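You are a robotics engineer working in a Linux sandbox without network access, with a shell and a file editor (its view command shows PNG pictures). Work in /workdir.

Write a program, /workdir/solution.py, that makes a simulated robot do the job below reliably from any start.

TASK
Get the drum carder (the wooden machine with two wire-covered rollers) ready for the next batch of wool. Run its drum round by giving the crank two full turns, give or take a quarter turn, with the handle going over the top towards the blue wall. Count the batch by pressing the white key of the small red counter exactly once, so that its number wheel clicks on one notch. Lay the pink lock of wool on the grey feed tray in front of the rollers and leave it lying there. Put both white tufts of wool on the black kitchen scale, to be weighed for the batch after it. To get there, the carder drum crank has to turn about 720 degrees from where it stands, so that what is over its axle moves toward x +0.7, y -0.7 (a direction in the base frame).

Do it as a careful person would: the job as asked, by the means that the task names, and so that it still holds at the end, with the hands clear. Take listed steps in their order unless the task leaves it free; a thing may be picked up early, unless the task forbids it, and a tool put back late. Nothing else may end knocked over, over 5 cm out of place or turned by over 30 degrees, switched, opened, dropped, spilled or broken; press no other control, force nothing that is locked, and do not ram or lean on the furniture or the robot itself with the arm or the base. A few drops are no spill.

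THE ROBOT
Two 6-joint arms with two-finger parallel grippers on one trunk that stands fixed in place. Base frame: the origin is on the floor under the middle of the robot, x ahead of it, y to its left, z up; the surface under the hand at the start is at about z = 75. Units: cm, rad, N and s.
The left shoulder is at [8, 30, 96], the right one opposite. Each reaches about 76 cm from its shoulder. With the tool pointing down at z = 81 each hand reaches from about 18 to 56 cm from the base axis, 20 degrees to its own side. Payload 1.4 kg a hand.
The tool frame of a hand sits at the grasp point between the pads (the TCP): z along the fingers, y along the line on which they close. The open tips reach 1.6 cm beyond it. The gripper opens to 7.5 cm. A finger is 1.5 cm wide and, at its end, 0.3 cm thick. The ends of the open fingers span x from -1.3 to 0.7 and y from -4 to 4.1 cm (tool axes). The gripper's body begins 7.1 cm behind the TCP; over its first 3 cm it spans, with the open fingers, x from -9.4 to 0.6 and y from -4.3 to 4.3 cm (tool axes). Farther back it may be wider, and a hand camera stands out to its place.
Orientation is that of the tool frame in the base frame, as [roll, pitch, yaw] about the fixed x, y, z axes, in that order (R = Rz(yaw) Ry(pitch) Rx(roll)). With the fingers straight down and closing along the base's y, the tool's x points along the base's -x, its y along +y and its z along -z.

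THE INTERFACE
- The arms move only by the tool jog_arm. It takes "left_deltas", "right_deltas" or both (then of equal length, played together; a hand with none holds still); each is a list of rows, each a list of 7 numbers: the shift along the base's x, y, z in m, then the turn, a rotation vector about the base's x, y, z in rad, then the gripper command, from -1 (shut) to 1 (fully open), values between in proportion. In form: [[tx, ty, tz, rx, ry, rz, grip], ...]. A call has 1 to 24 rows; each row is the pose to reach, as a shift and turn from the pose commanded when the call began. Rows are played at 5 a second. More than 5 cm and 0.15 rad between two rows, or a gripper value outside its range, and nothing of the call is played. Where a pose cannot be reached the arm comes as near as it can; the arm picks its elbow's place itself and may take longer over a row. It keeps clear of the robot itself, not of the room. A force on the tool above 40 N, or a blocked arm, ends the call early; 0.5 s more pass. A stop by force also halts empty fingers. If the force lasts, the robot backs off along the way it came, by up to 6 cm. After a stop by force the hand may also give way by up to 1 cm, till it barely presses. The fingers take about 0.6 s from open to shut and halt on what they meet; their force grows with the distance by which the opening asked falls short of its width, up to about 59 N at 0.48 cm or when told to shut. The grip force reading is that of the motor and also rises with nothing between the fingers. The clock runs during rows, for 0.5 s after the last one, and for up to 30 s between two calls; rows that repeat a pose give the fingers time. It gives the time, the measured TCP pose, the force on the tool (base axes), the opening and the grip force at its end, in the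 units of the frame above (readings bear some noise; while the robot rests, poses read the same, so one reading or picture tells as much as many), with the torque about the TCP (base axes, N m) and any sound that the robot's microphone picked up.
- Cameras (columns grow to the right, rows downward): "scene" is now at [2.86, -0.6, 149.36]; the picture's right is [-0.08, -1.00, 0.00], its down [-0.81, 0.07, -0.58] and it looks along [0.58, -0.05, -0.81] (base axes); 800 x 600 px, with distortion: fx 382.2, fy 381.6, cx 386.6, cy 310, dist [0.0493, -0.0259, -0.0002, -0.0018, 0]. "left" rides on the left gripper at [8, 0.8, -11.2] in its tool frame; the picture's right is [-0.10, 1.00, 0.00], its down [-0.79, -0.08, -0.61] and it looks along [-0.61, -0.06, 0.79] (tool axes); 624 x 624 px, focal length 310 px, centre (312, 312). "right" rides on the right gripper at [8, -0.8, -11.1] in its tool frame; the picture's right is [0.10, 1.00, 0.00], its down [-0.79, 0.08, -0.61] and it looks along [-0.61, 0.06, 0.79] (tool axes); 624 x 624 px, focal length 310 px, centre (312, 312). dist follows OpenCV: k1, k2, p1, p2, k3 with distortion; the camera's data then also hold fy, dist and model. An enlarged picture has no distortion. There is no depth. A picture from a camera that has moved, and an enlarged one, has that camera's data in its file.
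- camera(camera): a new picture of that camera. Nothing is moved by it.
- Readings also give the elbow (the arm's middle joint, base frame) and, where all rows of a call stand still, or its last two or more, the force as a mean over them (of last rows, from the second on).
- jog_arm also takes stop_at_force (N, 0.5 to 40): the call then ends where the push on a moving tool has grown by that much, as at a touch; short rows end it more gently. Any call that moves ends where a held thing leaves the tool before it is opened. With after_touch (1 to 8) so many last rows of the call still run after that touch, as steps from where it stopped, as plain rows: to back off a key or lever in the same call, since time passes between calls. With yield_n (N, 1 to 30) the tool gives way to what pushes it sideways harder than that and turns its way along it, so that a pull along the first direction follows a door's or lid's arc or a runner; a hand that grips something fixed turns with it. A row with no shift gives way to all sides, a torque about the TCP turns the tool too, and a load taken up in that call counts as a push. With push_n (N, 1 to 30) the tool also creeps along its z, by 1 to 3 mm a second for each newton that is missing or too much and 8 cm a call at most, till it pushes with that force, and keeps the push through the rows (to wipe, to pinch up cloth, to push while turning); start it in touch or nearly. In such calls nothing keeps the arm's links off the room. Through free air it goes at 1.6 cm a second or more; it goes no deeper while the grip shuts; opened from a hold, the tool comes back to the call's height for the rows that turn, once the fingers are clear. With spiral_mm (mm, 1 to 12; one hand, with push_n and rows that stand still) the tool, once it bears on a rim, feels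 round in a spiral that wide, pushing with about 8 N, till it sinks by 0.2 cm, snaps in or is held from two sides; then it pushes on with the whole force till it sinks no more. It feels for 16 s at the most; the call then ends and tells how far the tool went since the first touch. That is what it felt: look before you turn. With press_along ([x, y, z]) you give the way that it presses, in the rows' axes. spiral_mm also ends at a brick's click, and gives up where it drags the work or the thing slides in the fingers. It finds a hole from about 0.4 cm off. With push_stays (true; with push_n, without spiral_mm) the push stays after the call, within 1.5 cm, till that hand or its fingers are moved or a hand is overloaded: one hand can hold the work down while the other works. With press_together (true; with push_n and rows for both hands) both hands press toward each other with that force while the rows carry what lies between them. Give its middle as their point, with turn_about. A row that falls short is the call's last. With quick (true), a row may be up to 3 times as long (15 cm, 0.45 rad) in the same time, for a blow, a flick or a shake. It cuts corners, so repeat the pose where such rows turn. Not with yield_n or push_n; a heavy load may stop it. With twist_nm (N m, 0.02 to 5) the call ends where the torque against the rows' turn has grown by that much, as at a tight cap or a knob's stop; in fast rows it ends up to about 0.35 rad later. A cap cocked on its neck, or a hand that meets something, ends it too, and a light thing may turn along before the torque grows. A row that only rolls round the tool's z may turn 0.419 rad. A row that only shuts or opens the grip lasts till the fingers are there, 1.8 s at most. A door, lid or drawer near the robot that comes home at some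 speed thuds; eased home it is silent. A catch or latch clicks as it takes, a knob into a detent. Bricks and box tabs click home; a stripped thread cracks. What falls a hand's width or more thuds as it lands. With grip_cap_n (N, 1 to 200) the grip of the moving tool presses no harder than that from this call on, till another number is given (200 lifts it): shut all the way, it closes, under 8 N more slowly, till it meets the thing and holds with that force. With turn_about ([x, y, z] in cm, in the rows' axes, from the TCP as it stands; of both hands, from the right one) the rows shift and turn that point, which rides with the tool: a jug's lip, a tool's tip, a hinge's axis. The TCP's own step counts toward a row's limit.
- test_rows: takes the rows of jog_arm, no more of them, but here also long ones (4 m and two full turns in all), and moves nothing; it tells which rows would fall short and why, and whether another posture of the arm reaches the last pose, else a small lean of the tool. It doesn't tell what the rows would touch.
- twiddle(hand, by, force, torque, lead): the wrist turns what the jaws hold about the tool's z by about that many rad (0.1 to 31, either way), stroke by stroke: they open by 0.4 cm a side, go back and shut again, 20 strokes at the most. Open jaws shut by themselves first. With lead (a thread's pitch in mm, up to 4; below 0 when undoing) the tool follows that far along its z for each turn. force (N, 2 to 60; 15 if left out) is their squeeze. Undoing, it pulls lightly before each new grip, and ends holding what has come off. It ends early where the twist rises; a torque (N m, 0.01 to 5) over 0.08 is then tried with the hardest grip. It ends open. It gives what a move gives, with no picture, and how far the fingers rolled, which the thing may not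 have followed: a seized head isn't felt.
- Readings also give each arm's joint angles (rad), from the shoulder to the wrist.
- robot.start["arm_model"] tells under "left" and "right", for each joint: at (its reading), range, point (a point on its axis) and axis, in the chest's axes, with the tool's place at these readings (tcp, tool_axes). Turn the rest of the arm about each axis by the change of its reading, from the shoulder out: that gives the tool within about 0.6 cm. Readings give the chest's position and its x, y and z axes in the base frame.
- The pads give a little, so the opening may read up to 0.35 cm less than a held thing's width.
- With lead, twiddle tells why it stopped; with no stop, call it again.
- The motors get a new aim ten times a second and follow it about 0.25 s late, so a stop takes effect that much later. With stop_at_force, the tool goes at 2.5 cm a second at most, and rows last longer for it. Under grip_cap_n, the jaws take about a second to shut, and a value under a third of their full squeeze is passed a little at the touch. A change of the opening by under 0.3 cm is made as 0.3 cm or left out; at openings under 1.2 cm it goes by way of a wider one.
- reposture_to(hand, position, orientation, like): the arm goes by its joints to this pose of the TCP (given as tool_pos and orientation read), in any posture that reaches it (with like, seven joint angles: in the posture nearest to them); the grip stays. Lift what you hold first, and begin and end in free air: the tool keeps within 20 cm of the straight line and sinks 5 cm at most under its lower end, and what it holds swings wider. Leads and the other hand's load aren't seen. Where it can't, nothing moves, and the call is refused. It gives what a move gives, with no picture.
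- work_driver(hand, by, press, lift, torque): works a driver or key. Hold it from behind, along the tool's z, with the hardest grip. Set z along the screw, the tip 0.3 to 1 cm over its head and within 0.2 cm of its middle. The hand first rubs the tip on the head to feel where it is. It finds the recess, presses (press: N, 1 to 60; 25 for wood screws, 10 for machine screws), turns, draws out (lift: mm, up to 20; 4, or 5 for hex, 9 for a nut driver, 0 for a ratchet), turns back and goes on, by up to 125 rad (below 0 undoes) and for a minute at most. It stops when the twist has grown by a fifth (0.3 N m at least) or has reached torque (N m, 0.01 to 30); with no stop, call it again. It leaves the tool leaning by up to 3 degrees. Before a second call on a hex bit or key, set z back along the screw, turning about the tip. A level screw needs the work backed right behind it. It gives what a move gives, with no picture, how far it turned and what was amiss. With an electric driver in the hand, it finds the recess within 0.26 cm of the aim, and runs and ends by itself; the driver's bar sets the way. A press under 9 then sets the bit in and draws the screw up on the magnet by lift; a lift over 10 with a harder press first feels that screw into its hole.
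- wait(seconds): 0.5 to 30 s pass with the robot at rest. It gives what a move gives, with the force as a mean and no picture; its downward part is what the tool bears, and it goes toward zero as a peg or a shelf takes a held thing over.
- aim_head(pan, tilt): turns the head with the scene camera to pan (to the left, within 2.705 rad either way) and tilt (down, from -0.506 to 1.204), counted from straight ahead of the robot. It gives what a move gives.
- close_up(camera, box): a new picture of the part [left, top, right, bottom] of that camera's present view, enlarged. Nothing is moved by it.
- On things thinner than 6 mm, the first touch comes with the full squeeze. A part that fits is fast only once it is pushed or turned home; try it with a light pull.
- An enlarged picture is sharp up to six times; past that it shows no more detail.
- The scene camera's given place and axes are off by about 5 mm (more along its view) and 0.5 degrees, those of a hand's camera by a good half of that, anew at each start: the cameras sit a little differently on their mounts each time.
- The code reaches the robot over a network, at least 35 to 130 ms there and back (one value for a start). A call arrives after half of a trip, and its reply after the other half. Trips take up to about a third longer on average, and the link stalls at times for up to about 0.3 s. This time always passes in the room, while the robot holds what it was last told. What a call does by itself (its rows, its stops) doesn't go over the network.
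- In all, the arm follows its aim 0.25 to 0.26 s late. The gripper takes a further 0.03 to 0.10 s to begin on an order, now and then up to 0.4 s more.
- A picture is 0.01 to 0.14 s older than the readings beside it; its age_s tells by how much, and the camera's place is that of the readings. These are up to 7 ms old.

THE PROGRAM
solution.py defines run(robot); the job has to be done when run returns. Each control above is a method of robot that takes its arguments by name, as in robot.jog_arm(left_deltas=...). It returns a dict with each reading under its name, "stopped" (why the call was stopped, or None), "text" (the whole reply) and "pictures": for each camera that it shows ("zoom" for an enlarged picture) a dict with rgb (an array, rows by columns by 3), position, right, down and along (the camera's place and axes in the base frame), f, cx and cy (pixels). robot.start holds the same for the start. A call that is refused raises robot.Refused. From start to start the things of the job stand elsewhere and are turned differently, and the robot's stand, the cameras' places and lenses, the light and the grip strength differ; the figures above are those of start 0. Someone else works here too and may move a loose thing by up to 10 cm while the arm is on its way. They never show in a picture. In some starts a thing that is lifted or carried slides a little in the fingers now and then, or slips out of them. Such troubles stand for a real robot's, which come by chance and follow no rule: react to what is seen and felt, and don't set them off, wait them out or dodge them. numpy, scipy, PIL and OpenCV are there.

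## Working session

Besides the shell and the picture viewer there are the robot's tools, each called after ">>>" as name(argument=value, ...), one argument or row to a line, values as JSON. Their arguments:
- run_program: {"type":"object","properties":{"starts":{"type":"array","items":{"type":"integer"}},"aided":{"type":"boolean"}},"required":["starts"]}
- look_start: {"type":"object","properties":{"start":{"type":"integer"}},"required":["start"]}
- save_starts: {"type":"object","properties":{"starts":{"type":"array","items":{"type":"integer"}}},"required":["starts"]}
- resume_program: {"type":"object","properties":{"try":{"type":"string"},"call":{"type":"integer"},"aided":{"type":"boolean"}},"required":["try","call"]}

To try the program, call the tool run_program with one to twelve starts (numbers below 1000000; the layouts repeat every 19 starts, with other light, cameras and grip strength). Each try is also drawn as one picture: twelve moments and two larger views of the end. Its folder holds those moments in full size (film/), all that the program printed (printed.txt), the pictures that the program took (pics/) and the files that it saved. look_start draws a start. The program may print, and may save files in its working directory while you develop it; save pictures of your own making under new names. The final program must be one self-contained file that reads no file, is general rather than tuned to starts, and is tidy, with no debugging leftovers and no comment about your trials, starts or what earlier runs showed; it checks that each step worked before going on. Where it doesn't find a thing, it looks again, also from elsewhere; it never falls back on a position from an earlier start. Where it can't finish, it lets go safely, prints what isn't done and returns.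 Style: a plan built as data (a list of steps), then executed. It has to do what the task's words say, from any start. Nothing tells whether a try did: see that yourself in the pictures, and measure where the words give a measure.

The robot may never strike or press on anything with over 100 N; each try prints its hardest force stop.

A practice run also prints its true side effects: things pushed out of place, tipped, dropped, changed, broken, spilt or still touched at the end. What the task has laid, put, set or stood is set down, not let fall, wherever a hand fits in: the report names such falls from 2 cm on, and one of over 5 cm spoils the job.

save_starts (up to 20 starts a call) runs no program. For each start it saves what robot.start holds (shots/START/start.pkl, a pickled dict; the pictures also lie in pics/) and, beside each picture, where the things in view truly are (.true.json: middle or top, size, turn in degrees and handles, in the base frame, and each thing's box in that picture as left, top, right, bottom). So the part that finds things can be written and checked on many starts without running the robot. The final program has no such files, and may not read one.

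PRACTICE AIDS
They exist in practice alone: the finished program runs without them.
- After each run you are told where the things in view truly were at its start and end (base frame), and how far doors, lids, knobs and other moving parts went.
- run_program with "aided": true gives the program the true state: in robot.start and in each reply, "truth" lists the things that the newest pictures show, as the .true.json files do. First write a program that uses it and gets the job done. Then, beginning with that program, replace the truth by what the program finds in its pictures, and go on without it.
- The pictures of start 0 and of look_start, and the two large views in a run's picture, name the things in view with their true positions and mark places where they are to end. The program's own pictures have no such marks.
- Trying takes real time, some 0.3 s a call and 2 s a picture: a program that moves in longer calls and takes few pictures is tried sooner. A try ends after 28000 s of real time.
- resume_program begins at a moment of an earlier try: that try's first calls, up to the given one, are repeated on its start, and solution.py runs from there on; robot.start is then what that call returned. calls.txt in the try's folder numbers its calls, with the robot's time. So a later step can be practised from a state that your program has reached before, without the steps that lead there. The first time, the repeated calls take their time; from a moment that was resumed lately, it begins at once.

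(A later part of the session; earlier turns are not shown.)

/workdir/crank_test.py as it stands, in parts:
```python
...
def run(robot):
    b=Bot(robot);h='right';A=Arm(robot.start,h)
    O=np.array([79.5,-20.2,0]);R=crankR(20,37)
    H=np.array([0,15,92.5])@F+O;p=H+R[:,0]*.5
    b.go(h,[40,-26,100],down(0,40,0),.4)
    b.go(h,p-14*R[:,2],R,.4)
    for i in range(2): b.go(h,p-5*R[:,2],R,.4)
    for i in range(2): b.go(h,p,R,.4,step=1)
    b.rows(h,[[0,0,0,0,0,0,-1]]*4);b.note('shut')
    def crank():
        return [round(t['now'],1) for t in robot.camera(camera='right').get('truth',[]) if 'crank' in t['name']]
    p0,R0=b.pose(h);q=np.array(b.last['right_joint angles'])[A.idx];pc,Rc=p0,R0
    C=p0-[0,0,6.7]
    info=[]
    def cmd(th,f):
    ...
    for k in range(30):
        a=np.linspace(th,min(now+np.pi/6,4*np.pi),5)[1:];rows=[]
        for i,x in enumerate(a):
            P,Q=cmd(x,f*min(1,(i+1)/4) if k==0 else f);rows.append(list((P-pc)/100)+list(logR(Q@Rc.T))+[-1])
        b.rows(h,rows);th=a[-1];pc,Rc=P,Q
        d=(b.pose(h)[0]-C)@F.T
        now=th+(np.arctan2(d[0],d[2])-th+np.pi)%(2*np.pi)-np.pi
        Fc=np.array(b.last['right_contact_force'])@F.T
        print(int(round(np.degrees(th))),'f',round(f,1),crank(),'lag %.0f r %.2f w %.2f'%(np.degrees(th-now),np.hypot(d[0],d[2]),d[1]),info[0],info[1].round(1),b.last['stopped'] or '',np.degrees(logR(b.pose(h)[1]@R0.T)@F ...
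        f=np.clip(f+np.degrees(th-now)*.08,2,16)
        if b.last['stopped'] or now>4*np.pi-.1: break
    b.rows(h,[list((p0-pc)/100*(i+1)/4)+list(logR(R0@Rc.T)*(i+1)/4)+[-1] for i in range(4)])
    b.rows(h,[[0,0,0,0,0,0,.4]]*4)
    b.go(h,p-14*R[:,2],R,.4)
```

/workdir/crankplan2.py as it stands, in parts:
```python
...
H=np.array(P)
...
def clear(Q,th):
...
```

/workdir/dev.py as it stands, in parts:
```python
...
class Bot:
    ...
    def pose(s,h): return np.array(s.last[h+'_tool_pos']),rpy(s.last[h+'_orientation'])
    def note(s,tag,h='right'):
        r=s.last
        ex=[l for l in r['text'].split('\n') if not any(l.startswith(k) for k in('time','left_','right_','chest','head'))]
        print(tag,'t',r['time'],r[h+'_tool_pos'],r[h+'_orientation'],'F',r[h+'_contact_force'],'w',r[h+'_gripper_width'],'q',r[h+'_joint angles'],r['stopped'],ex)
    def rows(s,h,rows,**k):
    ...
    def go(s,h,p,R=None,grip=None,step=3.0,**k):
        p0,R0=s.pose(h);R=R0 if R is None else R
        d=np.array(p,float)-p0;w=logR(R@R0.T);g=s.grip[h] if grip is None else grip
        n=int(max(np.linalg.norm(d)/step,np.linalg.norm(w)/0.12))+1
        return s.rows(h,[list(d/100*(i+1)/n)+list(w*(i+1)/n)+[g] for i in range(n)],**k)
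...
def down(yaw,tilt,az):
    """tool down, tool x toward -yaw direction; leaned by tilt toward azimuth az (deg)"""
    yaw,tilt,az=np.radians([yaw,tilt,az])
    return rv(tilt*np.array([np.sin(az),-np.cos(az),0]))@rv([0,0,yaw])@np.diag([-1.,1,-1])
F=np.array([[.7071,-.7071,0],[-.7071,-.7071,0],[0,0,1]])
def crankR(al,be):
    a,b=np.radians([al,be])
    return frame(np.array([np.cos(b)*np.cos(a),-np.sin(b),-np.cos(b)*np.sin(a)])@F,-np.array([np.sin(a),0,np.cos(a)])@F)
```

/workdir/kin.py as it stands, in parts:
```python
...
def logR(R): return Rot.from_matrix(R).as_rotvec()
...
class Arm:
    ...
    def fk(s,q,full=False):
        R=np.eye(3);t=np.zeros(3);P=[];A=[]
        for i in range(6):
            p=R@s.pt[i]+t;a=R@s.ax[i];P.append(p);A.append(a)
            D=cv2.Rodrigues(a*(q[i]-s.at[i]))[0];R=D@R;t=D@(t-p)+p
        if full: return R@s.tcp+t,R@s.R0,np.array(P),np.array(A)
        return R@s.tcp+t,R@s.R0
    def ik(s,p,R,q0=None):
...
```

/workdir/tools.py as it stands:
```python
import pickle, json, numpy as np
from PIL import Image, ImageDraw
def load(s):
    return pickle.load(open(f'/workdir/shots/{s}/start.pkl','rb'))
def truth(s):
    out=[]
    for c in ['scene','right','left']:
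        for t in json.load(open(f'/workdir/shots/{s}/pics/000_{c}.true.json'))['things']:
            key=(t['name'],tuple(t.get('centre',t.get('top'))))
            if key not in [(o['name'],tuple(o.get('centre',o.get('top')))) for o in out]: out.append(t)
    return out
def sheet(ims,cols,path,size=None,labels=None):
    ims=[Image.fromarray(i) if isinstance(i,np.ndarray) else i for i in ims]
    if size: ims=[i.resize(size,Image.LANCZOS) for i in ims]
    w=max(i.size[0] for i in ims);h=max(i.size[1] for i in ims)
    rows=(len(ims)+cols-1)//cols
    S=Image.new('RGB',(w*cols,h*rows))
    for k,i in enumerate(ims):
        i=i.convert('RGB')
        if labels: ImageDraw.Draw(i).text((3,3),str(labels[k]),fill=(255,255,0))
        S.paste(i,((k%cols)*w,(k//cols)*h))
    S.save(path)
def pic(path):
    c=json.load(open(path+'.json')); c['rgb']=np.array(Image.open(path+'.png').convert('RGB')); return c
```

View /workdir/tmp/a.png

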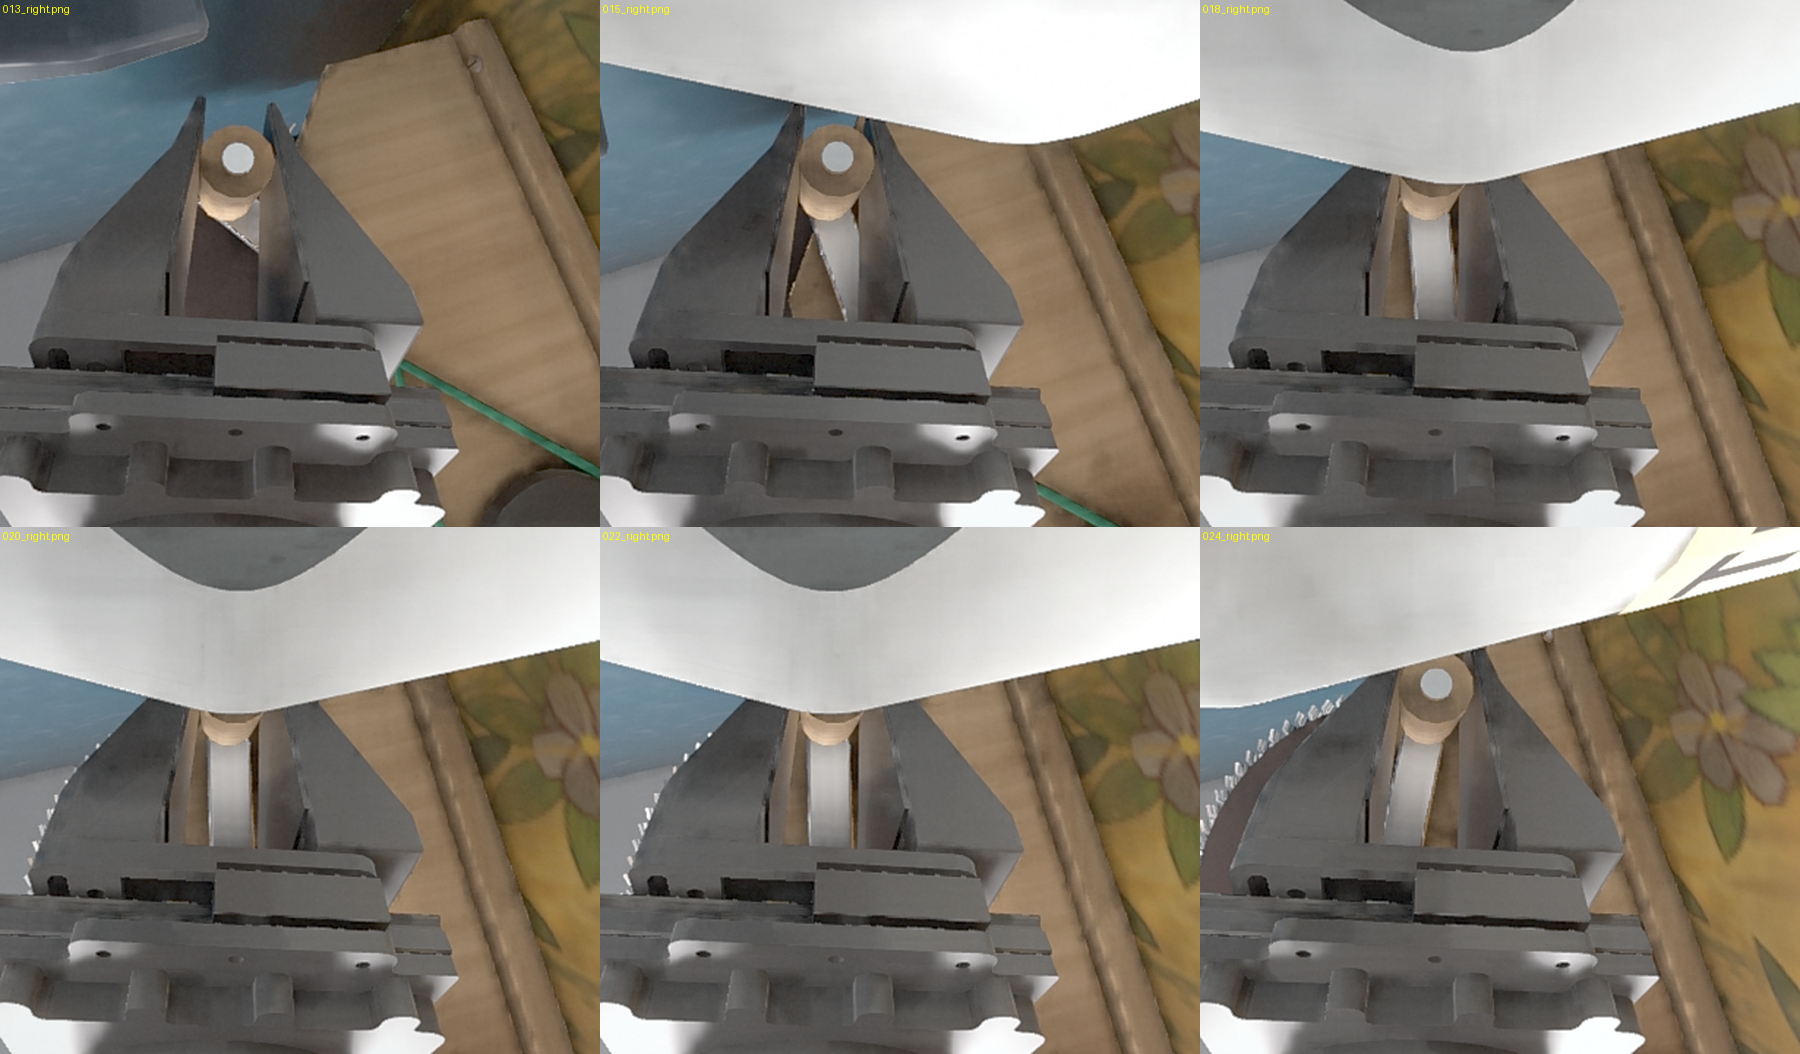

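```bash
cd /workdir; sed -i 's/^prof=.*/prof=np.c_[np.linspace(-1.0,-9.4,12),np.linspace(1.6,-5.5,12)]/' crankplan2.py; cat > m6.py <<'E'
from crankplan2 import *
print('table scale bottle arm side pulley belt drum')
for wg,g in((15,(-.5,0)),(15.5,(-.3,.4)),(15.8,(-.3,.4))):
  for a in(12,20):
    for be in(37,41,45,49):
        R=crankR(a,be);Rl=F@R;cl=np.ones(8)*99;best=(99,)
        for th in np.arange(48)*np.pi/24:
            p=np.array([6.7*np.sin(th),wg,85.8+6.7*np.cos(th)])-Rl@[g[0],0,g[1]]
            Q=p+H@Rl.T;cl=np.minimum(cl,clear(Q,th))
            d=np.hypot(Q[:,0]-7.5,Q[:,1]-24.7)
            if d.min()<best[0]:best=(d.min().round(1),H[d.argmin()].round(1),Q[d.argmin()].round(1))
        print(wg,a,be,cl.round(1),*best)
E
python3 m6.py
```

```text
table scale bottle arm side pulley belt drum
15 12 37 [0.8 2.9 1.5 0.7 2.2 0.8 1.  3.9] 5.2 [  9.   -2.1 -10.5] [ 4.4 28.9 87.6]
15 12 41 [0.8 2.8 1.2 1.2 2.9 1.5 1.7 4.6] 4.8 [  9.   -2.1 -10.5] [ 5.4 29.  89.1]
15 12 45 [0.7 2.6 0.4 1.7 3.6 2.2 2.4 5.3] 4.6 [  9.   -2.1 -10.5] [ 6.3 29.1 87.1]
15 12 49 [0.6 2.2 0.2 2.3 4.3 2.9 3.1 6. ] 4.4 [  9.   -2.1 -10.5] [ 7.3 29.1 88.7]
15 20 37 [1.6 3.4 1.1 0.7 2.2 0.8 1.  3.9] 4.9 [  9.   -2.1 -10.5] [ 4.9 28.9 88.7]
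15 20 41 [1.5 3.3 0.8 1.2 2.9 1.5 1.7 4.6] 4.7 [  9.   -2.1 -10.5] [ 5.7 29.  87.5]
15 20 45 [1.4 3.2 0.4 1.7 3.6 2.2 2.4 5.3] 4.5 [  9.   -2.1 -10.5] [ 6.7 29.1 88. ]
15 20 49 [1.2 3.2 0.2 2.3 4.3 2.9 3.1 6. ] 4.4 [  9.   -2.1 -10.5] [ 7.4 29.1 89.4]
15.5 12 37 [0.9 2.9 1.4 1.3 2.8 1.4 1.6 4.5] 5.9 [  9.   -2.1 -10.5] [ 4.  29.5 88.5]
15.5 12 41 [0.9 2.8 1.2 1.9 3.5 2.1 2.3 5.2] 5.5 [  9.   -2.1 -10.5] [ 5.  29.6 88.3]
15.5 12 45 [0.8 2.5 1.  2.4 4.2 2.8 3.  5.9] 5.3 [  9.   -2.1 -10.5] [ 6.  29.8 88.1]
15.5 12 49 [0.7 2.3 0.8 2.9 5.  3.6 3.8 6.7] 5.0 [ 0.6 -4.3 -6.5] [ 3.8 21.3 91.7]
15.5 20 37 [1.8 3.4 1.1 1.3 2.8 1.4 1.6 4.5] 5.7 [  9.   -2.1 -10.5] [ 4.4 29.5 88. ]
15.5 20 41 [1.6 3.3 0.9 1.9 3.5 2.1 2.3 5.2] 5.4 [  9.   -2.1 -10.5] [ 5.4 29.6 88.5]
15.5 20 45 [1.5 2.9 0.6 2.4 4.2 2.8 3.  5.9] 5.0 [ 0.6 -4.3 -6.5] [ 4.1 21.  90.4]
15.5 20 49 [1.4 2.5 0.4 2.9 5.  3.6 3.8 6.7] 4.5 [ 0.6 -4.3 -6.5] [ 4.6 21.3 91.2]
15.8 12 37 [0.9 2.9 1.2 1.6 3.1 1.7 1.9 4.8] 6.1 [  9.   -2.1 -10.5] [ 4.  29.8 88.5]
15.8 12 41 [0.9 2.8 1.  2.2 3.8 2.4 2.6 5.5] 5.7 [ 0.6 -3.6 -5.5] [ 3.7 20.4 90.1]
15.8 12 45 [0.8 2.4 0.8 2.7 4.5 3.1 3.3 6.2] 5.3 [ 0.6 -4.3 -6.5] [ 3.4 21.3 90.9]
15.8 12 49 [0.7 2.2 0.6 3.2 5.3 3.9 4.1 7. ] 4.8 [ 0.6 -4.3 -6.5] [ 3.8 21.6 91.7]
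15.8 20 37 [1.8 3.4 0.8 1.6 3.1 1.7 1.9 4.8] 5.7 [ 0.6 -4.3 -6.5] [ 3.5 20.7 91.5]
15.8 20 41 [1.6 3.  0.6 2.2 3.8 2.4 2.6 5.5] 5.2 [ 0.6 -4.3 -6.5] [ 3.8 21.  92.3]
15.8 20 45 [1.5 2.6 0.4 2.7 4.5 3.1 3.3 6.2] 4.7 [ 0.6 -4.3 -6.5] [ 4.2 21.3 91.3]
15.8 20 49 [1.4 2.2 0.3 3.2 5.3 3.9 4.1 7. ] 4.3 [ 0.6 -4.3 -6.5] [ 4.6 21.6 91.2]
```

```bash
cd /workdir; python3 - <<'E'
s=open('crank_test.py').read()
s=s.replace("crankR(20,37)","crankR(17,40)").replace("H=np.array([0,15,92.5])@F+O;p=H+R[:,0]*.5","H=np.array([0,15.5,92.5])@F+O;p=H+R[:,0]*.3-R[:,2]*.4")
s=s.replace("info[0],info[1].round(1),","(np.array(b.last['right_contact_force'])@F.T).round(),")
open('solution.py','w').write(s);open('crank_test.py','w').write(s)
E
```

```text
(no output)
```

>>> run_program(
  starts=[0],
  aided=true,
)

```text
start 0: the program ran to its end; ended at 23 s after 18 calls; force stops 0; side effects: none; picture: runs/011_start0/film.png
truly, at the start (base frame, cm): carder drum crank middle [79.5, -20.2, 85.8], turned to 0.0 degrees (shut 0.0, open 360.0); counter key middle [29.8, -15.4, 80.7], slid to -0.0 (shut 0.0, open 0.5); lock of wool middle [36.8, 12.2, 76.0], turned 37.0 degrees; feed tray of the carder top [63.8, -4.4, 78.0], turned -135.0 degrees; lock of wool middle [40.3, 6.4, 76.0], turned -135.0 degrees; kitchen scale pan top [45.1, -33.8, 76.8], turned -135.0 degrees; wisp of wool middle [39.1, -8.1, 76.1], turned -14.0 degrees; number wheel middle [31.1, -13.6, 77.7], turned to -0.0 degrees (shut 0.0, open 360.0); row counter middle [31.1, -14.1, 77.5], turned -135.0 degrees; kitchen scale tare button middle [33.9, -30.3, 76.9], slid to -0.0 (shut 0.0, open 0.2); sponge middle [29.0, -2.1, 76.6]; kitchen scale middle [43.8, -32.5, 75.9], turned -135.0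 degrees; sanding block middle [48.8, 17.7, 76.5], turned -45.0 degrees; index card middle [23.7, -42.1, 75.0], turned -135.0 degrees; wire drum brush middle [47.0, 3.2, 76.1], turned -135.0 degrees; ink pad middle [34.6, -51.6, 75.8], turned -135.0 degrees
truly, at the end (base frame, cm): carder drum crank middle [79.5, -20.2, 85.8], turned to -14.7 degrees (shut 0.0, open 360.0); counter key middle [29.8, -15.4, 80.7], slid to -0.0 (shut 0.0, open 0.5); lock of wool middle [36.8, 12.2, 76.0], turned 37.0 degrees; feed tray of the carder top [63.8, -4.4, 78.0], turned -135.0 degrees; lock of wool middle [40.3, 6.4, 76.0], turned -135.0 degrees; kitchen scale pan top [45.1, -33.8, 76.8], turned -135.0 degrees; wisp of wool middle [39.1, -8.1, 76.1], turned -14.0 degrees; mister trigger middle [69.9, -40.4, 92.6], turned to -0.0 degrees (shut 0.0, open 20.0); water mister middle [67.8, -42.5, 86.0], turned -135.0 degrees; cone of yarn middle [64.2, -41.6, 128.9], turned -135.0 degrees; cone of yarn middle [71.4, -36.1, 128.9], turned -135.0 degrees; kitchen scale middle [43.8, -32.5, 75.9], turned -135.0 degrees; cone of yarn middle [58.7, -48.8, 128.9], turned -135.0 degrees; carder feed roller middle [70.8, -12.5, 81.6], turned to -2.9 degrees (shut 0.0, open 360.0); dye beaker middle [57.3, -53.0, 79.7], turned -135.0 degrees; cone of yarn middle [51.5, -54.3, 128.9], turned -135.0 degrees
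truly, parts that move: carder drum crank turns from 0 (shut) to 360 (open) degrees: 0 at the start, -14.7 to 89.9 on the way, -14.7 at the end; counter key slides from 0 (shut) to 5 (open) mm: -0 at the start, -0 to -0 on the way, -0 at the end; number wheel turns from 0 (shut) to 360 (open) degrees: -0 at the start, -0 to -0 on the way, -0 at the end; kitchen scale tare button slides from 0 (shut) to 2 (open) mm: -0 at the start, -0 to -0 on the way, -0 at the end; carder feed roller turns from 0 (shut) to 360 (open) degrees: 0 at the start, -2.9 to 18 on the way, -2.9 at the end; mister trigger turns from 0 (shut) to 20 (open) degrees: -0 at the start, -0 to -0 on the way, -0 at the end
shut t 11.4 [68.29, -31.58, 92.76] [-1.796, 0.196, -1.679] F [-2.2, 0.3, 0.6] w 2.0 q [0.08, 0.761, 0.0, 1.749, -0.716, 1.712, -1.339] None ["right joints allow a turn about the tool's z of: [3.316, -0.698]"]
30 f 7 [26.3] lag -1 r 6.76 w 0.10 [-11.   7.   5.]  [ 1. -1. -1.]
61 f 6.9 [51.5] lag 3 r 7.17 w 0.09 [-11.   7.   7.]  [ 1. -1. -1.]
88 f 7.1 [80.2] lag 3 r 7.35 w -0.07 [-7.  7. 11.]  [ 2. -1. -1.]
116 f 7.4 [89.9] lag 24 r 7.25 w -0.40 [ 0. -0.  1.] stopped in row 4 (right hand): the arm was blocked (hand on something outside); the commanded pose is now the measured one [ 3.  2. -0.]
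```

```bash
cd /workdir; python3 - <<'E'
s=open('crank_test.py').read()
s=s.replace("    b.go(h,p-14*R[:,2],R,.4)\n    for i in range(2): b.go(h,p-5","""    Rp=down(-15,65,-15);pt=lambda u,w,z:np.array([u,w,z])@F+O
    b.go(h,pt(-8,24,86),Rp,-1);b.go(h,pt(0,24,80.5),Rp,-1);b.go(h,pt(7.5,24.3,79.5),Rp,-1,step=.5);b.go(h,pt(-8,24,88),Rp,-1)
    b.go(h,[48,-28,98],Rp,.4)
    b.go(h,p-14*R[:,2],R,.4)
    for i in range(2): b.go(h,p-5""",1)
open('solution.py','w').write(s)
E
```

```text
(no output)
```

>>> run_program(
  starts=[0],
  aided=true,
)

```text
start 0: the program ran to its end; ended at 35 s after 23 calls; force stops 0; side effects: none; picture: runs/012_start0/film.png
truly, at the start (base frame, cm): carder drum crank middle [79.5, -20.2, 85.8], turned to 0.0 degrees (shut 0.0, open 360.0); counter key middle [29.8, -15.4, 80.7], slid to -0.0 (shut 0.0, open 0.5); lock of wool middle [36.8, 12.2, 76.0], turned 37.0 degrees; feed tray of the carder top [63.8, -4.4, 78.0], turned -135.0 degrees; lock of wool middle [40.3, 6.4, 76.0], turned -135.0 degrees; kitchen scale pan top [45.1, -33.8, 76.8], turned -135.0 degrees; wisp of wool middle [39.1, -8.1, 76.1], turned -14.0 degrees; number wheel middle [31.1, -13.6, 77.7], turned to -0.0 degrees (shut 0.0, open 360.0); row counter middle [31.1, -14.1, 77.5], turned -135.0 degrees; kitchen scale tare button middle [33.9, -30.3, 76.9], slid to -0.0 (shut 0.0, open 0.2); sponge middle [29.0, -2.1, 76.6]; kitchen scale middle [43.8, -32.5, 75.9], turned -135.0 degrees; sanding block middle [48.8, 17.7, 76.5], turned -45.0 degrees; index card middle [23.7, -42.1, 75.0], turned -135.0 degrees; wire drum brush middle [47.0, 3.2, 76.1], turned -135.0 degrees; ink pad middle [34.6, -51.6, 75.8], turned -135.0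 degrees
truly, at the end (base frame, cm): carder drum crank middle [79.5, -20.2, 85.8], turned to 28.3 degrees (shut 0.0, open 360.0); counter key middle [29.8, -15.4, 80.7], slid to -0.0 (shut 0.0, open 0.5); lock of wool middle [36.8, 12.2, 76.0], turned 37.0 degrees; feed tray of the carder top [63.8, -4.4, 78.0], turned -135.0 degrees; lock of wool middle [40.3, 6.4, 76.0], turned -135.0 degrees; wisp of wool middle [39.1, -8.1, 76.1], turned -14.0 degrees; mister trigger middle [71.8, -43.0, 92.6], turned to -0.0 degrees (shut 0.0, open 20.0); kitchen scale middle [43.8, -32.5, 75.9], turned -135.0 degrees; water mister middle [69.3, -44.6, 86.0], turned -147.0 degrees; carder feed roller middle [70.8, -12.5, 81.6], turned to 5.7 degrees (shut 0.0, open 360.0); dye beaker middle [57.3, -53.0, 79.7], turned -135.0 degrees; kitchen scale tare button middle [33.9, -30.3, 76.9], slid to -0.0 (shut 0.0, open 0.2); row counter middle [31.1, -14.1, 77.5], turned -135.0 degrees; number wheel middle [31.1, -13.6, 77.7], turned to -0.0 degrees (shut 0.0, open 360.0); sanding block middle [48.8, 17.7, 76.5], turned -45.0 degrees; measuring jug middle [45.3, -62.2, 82.2], turned -115.0 degrees
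truly, parts that move: carder drum crank turns from 0 (shut) to 360 (open) degrees: 0 at the start, 0 to 76.4 on the way, 28.3 at the end; counter key slides from 0 (shut) to 5 (open) mm: -0 at the start, -0 to -0 on the way, -0 at the end; number wheel turns from 0 (shut) to 360 (open) degrees: -0 at the start, -0 to -0 on the way, -0 at the end; kitchen scale tare button slides from 0 (shut) to 2 (open) mm: -0 at the start, -0 to -0 on the way, -0 at the end; carder feed roller turns from 0 (shut) to 360 (open) degrees: 0 at the start, 0 to 15.3 on the way, 5.7 at the end; mister trigger turns from 0 (shut) to 20 (open) degrees: -0 at the start, -0 to -0 on the way, -0 at the end
shut t 22.8 [68.35, -31.41, 92.76] [-1.801, 0.199, -1.679] F [-0.1, 1.5, 1.7] w 2.0 q [0.082, 0.759, 0.0, 1.744, -0.705, 1.71, -1.333] None ["right joints allow a turn about the tool's z of: [3.316, -0.698]"]
30 f 7 [22.2] lag 4 r 6.75 w 0.13 [-11.   6.   4.]  [ 1. -0. -0.]
56 f 7.3 [44.4] lag 5 r 7.08 w 0.14 [-11.   7.   7.]  [ 2.  0. -0.]
81 f 7.7 [61.4] lag 12 r 7.28 w 0.08 [-7.  5. 10.]  [3. 1. 0.]
99 f 8.7 [76.4] lag 20 r 7.31 w -0.30 [-1. -0. -0.] stopped in row 4 (right hand): the arm was blocked (hand on something outside); the commanded pose is now the measured one [3. 2. 1.]
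```

```bash
cd /workdir; python3 -c "
from tools import *
import glob
ims=[];lab=[]
for r in('006','010','012'):
  fs=sorted(glob.glob('runs/%s_start0/pics/*right.png'%r))[1:]
  fs=fs[2:6] if r=='006' else fs[:4]
  for f in fs:
    ims.append(Image.fromarray((255*(np.array(Image.open(f))[255:385,250:380]/255)**.7).astype(np.uint8)));lab.append(r+f[-14:])
sheet(ims,4,'tmp/a.png',size=(420,420),labels=lab)"
```

```text
(no output)
```

View /workdir/tmp/a.png

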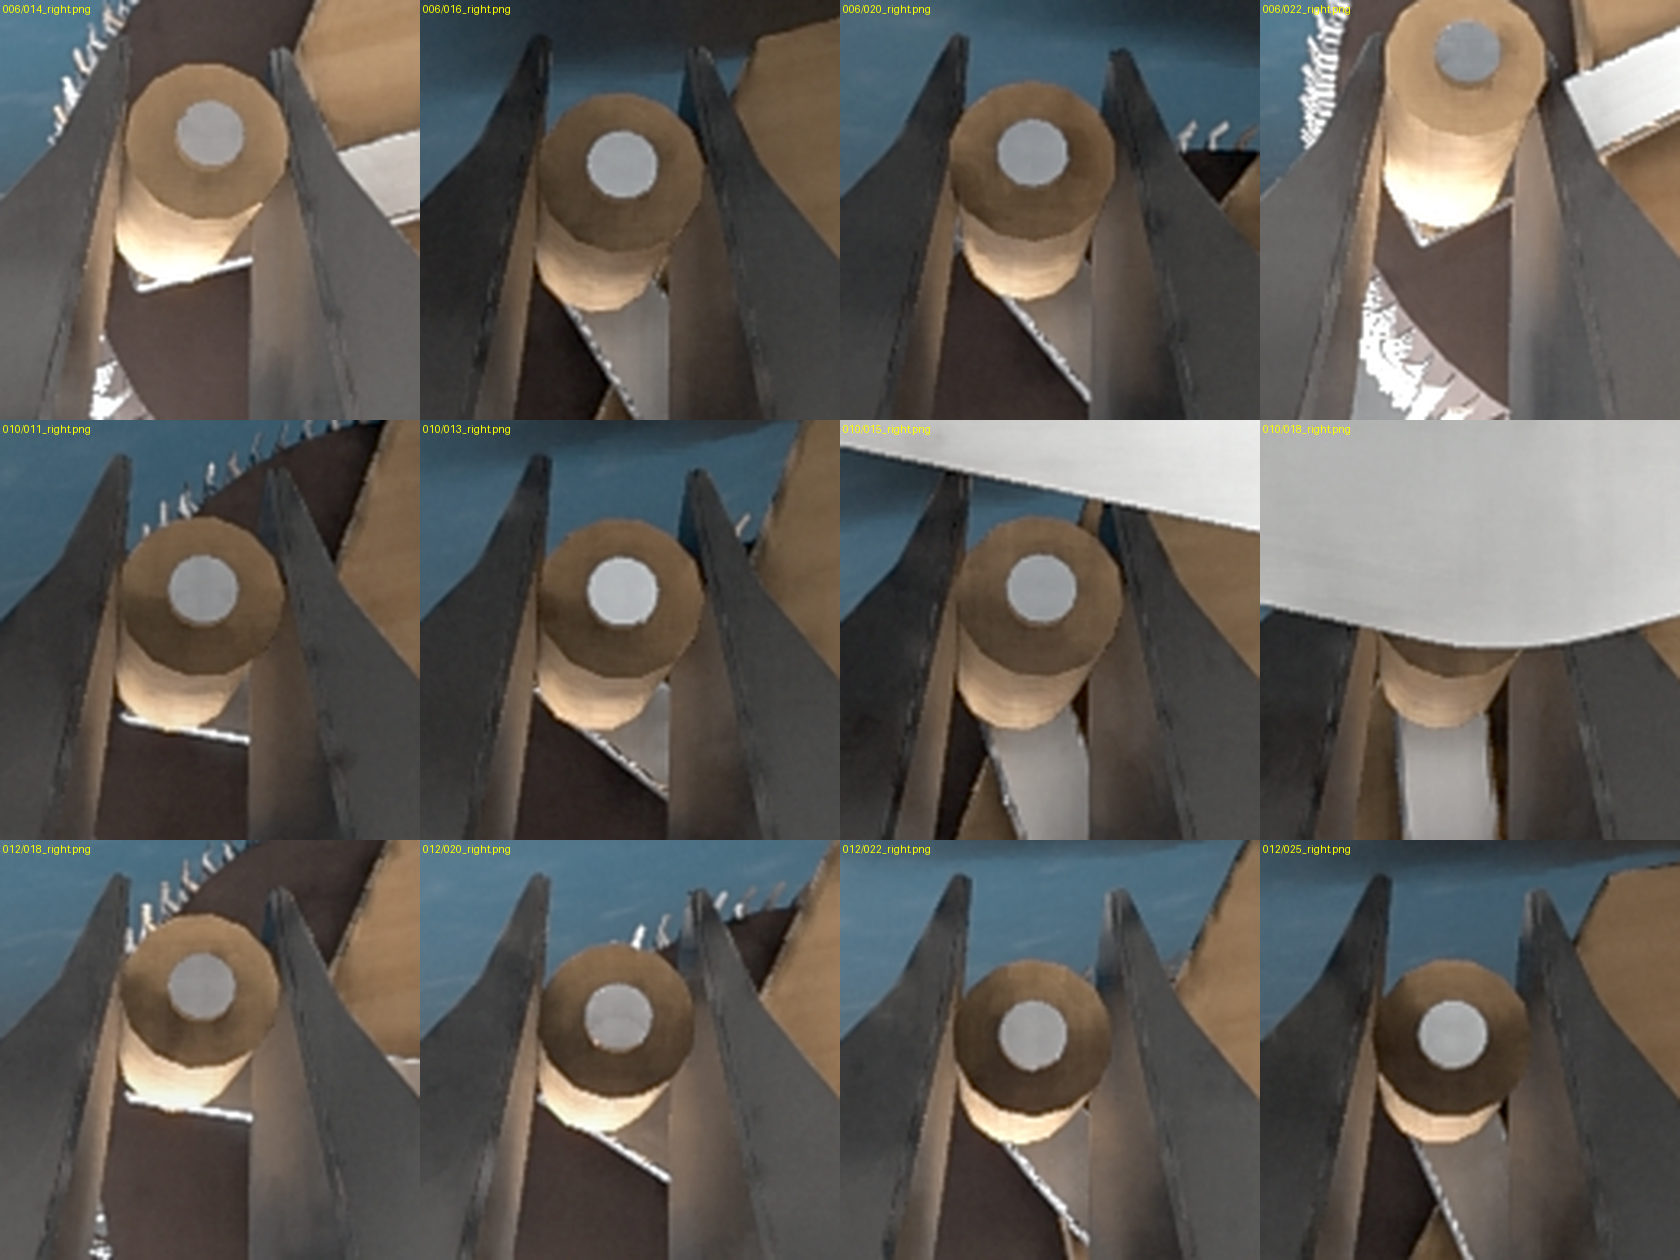

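```bash
cd /workdir; cat > solution.py <<'E'
import sys
sys.path.insert(0,'/workdir')
from dev import *
KP=np.array([80,80,80,10,10,10.])
def run(robot):
    b=Bot(robot);h='right';A=Arm(robot.start,h)
    al=17;O=np.array([79.5,-20.2,0]);R=crankR(al,39)
    H=np.array([0,15.2,92.5])@F+O;p=H+R[:,0]*.5
    b.go(h,[40,-26,100],down(0,40,0),.4)
    b.go(h,p-14*R[:,2],R,.4)
    for i in range(2): b.go(h,p-5*R[:,2],R,.4)
    for i in range(2): b.go(h,p,R,.4,step=1)
    b.rows(h,[[0,0,0,0,0,0,-1]]*8,grip_cap_n=8);b.note('shut')
    def crank():
        return [round(t['now'],1) for t in robot.camera(camera='right').get('truth',[]) if 'crank' in t['name']][0]
    p0,R0=b.pose(h);q=np.array(b.last['right_joint angles'])[A.idx];pc,Rc=p0,R0
    C=p0-[0,0,6.7];a0=np.radians(al);slot=np.array([np.cos(a0),0,-np.sin(a0)]);nrm=np.array([np.sin(a0),0,np.cos(a0)])
    def cmd(th,f):
        nonlocal q
        P=C+np.array([np.sin(th),0,np.cos(th)])*6.7@F;t=np.array([np.cos(th),0,-np.sin(th)])@F
        q,_=A.ik(P,R0,q);x,_,J,Ax=A.fk(q,True)
        return A.fk(q+np.cross(Ax,(x-J)/100)@(f*t)/KP)
    th=0;f=2.5
    for k in range(24):
        a=np.linspace(th,th+np.pi/6,5)[1:];rows=[]
        for i,x in enumerate(a):
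            P,Q=cmd(x,f*min(1,(i+1)/4) if k==0 else f);rows.append(list((P-pc)/100)+list(logR(Q@Rc.T))+[-1])
        b.rows(h,rows);th=a[-1];pc,Rc=P,Q
        d=(b.pose(h)[0]-C)@F.T;c=crank();e=d-6.7*np.array([np.sin(np.radians(c)),0,np.cos(np.radians(c))])
        print(int(round(np.degrees(th))),c,'depth %.2f n %.2f w %.2f'%(e@slot,e@nrm,d[1]),(np.array(b.last['right_contact_force'])@F.T).round(),b.last['right_gripper_width'],b.last['right_finger_force'],b.last['stopped'] or '',np.degrees(logR(b.pose(h)[1]@R0.T)@F.T).round())
        if b.last['stopped'] or np.degrees(th)-c>40: break
    b.rows(h,[[0,0,0,0,0,0,.4]]*4)
E
```

```text
(no output)
```

>>> run_program(
  starts=[0],
  aided=true,
)

```text
start 0: the program ran to its end; ended at 34 s after 30 calls; force stops 0; side effects: none; picture: runs/013_start0/film.png
truly, at the start (base frame, cm): carder drum crank middle [79.5, -20.2, 85.8], turned to 0.0 degrees (shut 0.0, open 360.0); counter key middle [29.8, -15.4, 80.7], slid to -0.0 (shut 0.0, open 0.5); lock of wool middle [36.8, 12.2, 76.0], turned 37.0 degrees; feed tray of the carder top [63.8, -4.4, 78.0], turned -135.0 degrees; lock of wool middle [40.3, 6.4, 76.0], turned -135.0 degrees; kitchen scale pan top [45.1, -33.8, 76.8], turned -135.0 degrees; wisp of wool middle [39.1, -8.1, 76.1], turned -14.0 degrees; number wheel middle [31.1, -13.6, 77.7], turned to -0.0 degrees (shut 0.0, open 360.0); row counter middle [31.1, -14.1, 77.5], turned -135.0 degrees; kitchen scale tare button middle [33.9, -30.3, 76.9], slid to -0.0 (shut 0.0, open 0.2); sponge middle [29.0, -2.1, 76.6]; kitchen scale middle [43.8, -32.5, 75.9], turned -135.0 degrees; sanding block middle [48.8, 17.7, 76.5], turned -45.0 degrees; index card middle [23.7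, -42.1, 75.0], turned -135.0 degrees; wire drum brush middle [47.0, 3.2, 76.1], turned -135.0 degrees; ink pad middle [34.6, -51.6, 75.8], turned -135.0 degrees
truly, at the end (base frame, cm): carder drum crank middle [79.4, -20.2, 85.8], turned to 300.7 degrees (shut 0.0, open 360.0); counter key middle [29.8, -15.4, 80.7], slid to -0.0 (shut 0.0, open 0.5); lock of wool middle [36.8, 12.2, 76.0], turned 37.0 degrees; feed tray of the carder top [63.8, -4.4, 78.0], turned -135.0 degrees; lock of wool middle [40.3, 6.4, 76.0], turned -135.0 degrees; kitchen scale pan top [45.1, -33.8, 76.8], turned -135.0 degrees; wisp of wool middle [39.1, -8.1, 76.1], turned -14.0 degrees; mister trigger middle [69.9, -40.4, 92.6], turned to -0.0 degrees (shut 0.0, open 20.0); water mister middle [67.8, -42.5, 86.0], turned -135.0 degrees; carder feed roller middle [70.8, -12.5, 81.6], turned to 60.1 degrees (shut 0.0, open 360.0); kitchen scale middle [43.8, -32.5, 75.9], turned -135.0 degrees; kitchen scale tare button middle [33.9, -30.3, 76.9], slid to -0.0 (shut 0.0, open 0.2); sanding block middle [48.8, 17.7, 76.5], turned -45.0 degrees; wire drum brush middle [47.0, 3.2, 76.1], turned -135.0 degrees; measuring jug middle [45.3, -62.2, 82.2], turned -115.0 degrees; row counter middle [31.1, -14.1, 77.5], turned -135.0 degrees
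truly, parts that move: carder drum crank turns from 0 (shut) to 360 (open) degrees: 0 at the start, 0 to 300.8 on the way, 300.7 at the end; counter key slides from 0 (shut) to 5 (open) mm: -0 at the start, -0 to -0 on the way, -0 at the end; number wheel turns from 0 (shut) to 360 (open) degrees: -0 at the start, -0 to -0 on the way, -0 at the end; kitchen scale tare button slides from 0 (shut) to 2 (open) mm: -0 at the start, -0 to -0 on the way, -0 at the end; carder feed roller turns from 0 (shut) to 360 (open) degrees: 0 at the start, 0 to 60.2 on the way, 60.1 at the end; mister trigger turns from 0 (shut) to 20 (open) degrees: -0 at the start, -0 to -0 on the way, -0 at the end
shut t 14.3 [68.83, -31.6, 92.66] [-1.798, 0.183, -1.698] F [-4.3, -0.2, 1.3] w 2.02 q [0.086, 0.782, 0.0, 1.712, -0.696, 1.738, -1.346] None ["right joints allow a turn about the tool's z of: [3.316, -0.698]"]
30 27.3 depth 0.46 n -0.01 w 0.08 [-5.  4.  3.] 1.98 6.4  [ 0. -0. -1.]
60 52.8 depth 0.80 n -0.06 w 0.03 [-8.  7.  6.] 1.98 6.1  [ 0.  0. -0.]
90 76.2 depth 0.92 n -0.17 w -0.19 [-2.  2.  6.] 1.96 5.3  [ 1.  1. -1.]
120 106.7 depth 0.41 n -0.22 w -0.11 [ 4. -2.  5.] 1.98 6.3  [ 1.  1. -0.]
150 143.8 depth 0.01 n -0.20 w -0.07 [ 3. -2.  4.] 1.98 7.0  [ 0. -0.  0.]
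180 174.2 depth -0.04 n -0.09 w -0.07 [ 6. -3.  1.] 1.98 6.4  [ 1.  0. -0.]
210 204.2 depth -0.00 n -0.07 w 0.01 [ 5. -4.  0.] 2.0 7.7  [ 0.  0. -0.]
240 230.3 depth -0.37 n 0.02 w 0.04 [ 4. -3. -1.] 2.02 9.2  [ 0. -0.  0.]
270 248.7 depth -0.53 n 0.12 w 0.11 [ 2. -3. -1.] 2.07 12.6  [-1. -2.  0.]
300 264.7 depth -0.17 n 0.28 w 0.33 [-3. -2. -1.] 2.14 9.5  [-3. -4.  0.]
330 300.8 depth 2.15 n 0.14 w 0.28 [ 1. -3. -1.] 1.98 5.4 stopped in row 4 (right hand): the held thing left the tool; the commanded pose is now the measured one [-3. -3.  0.]
```

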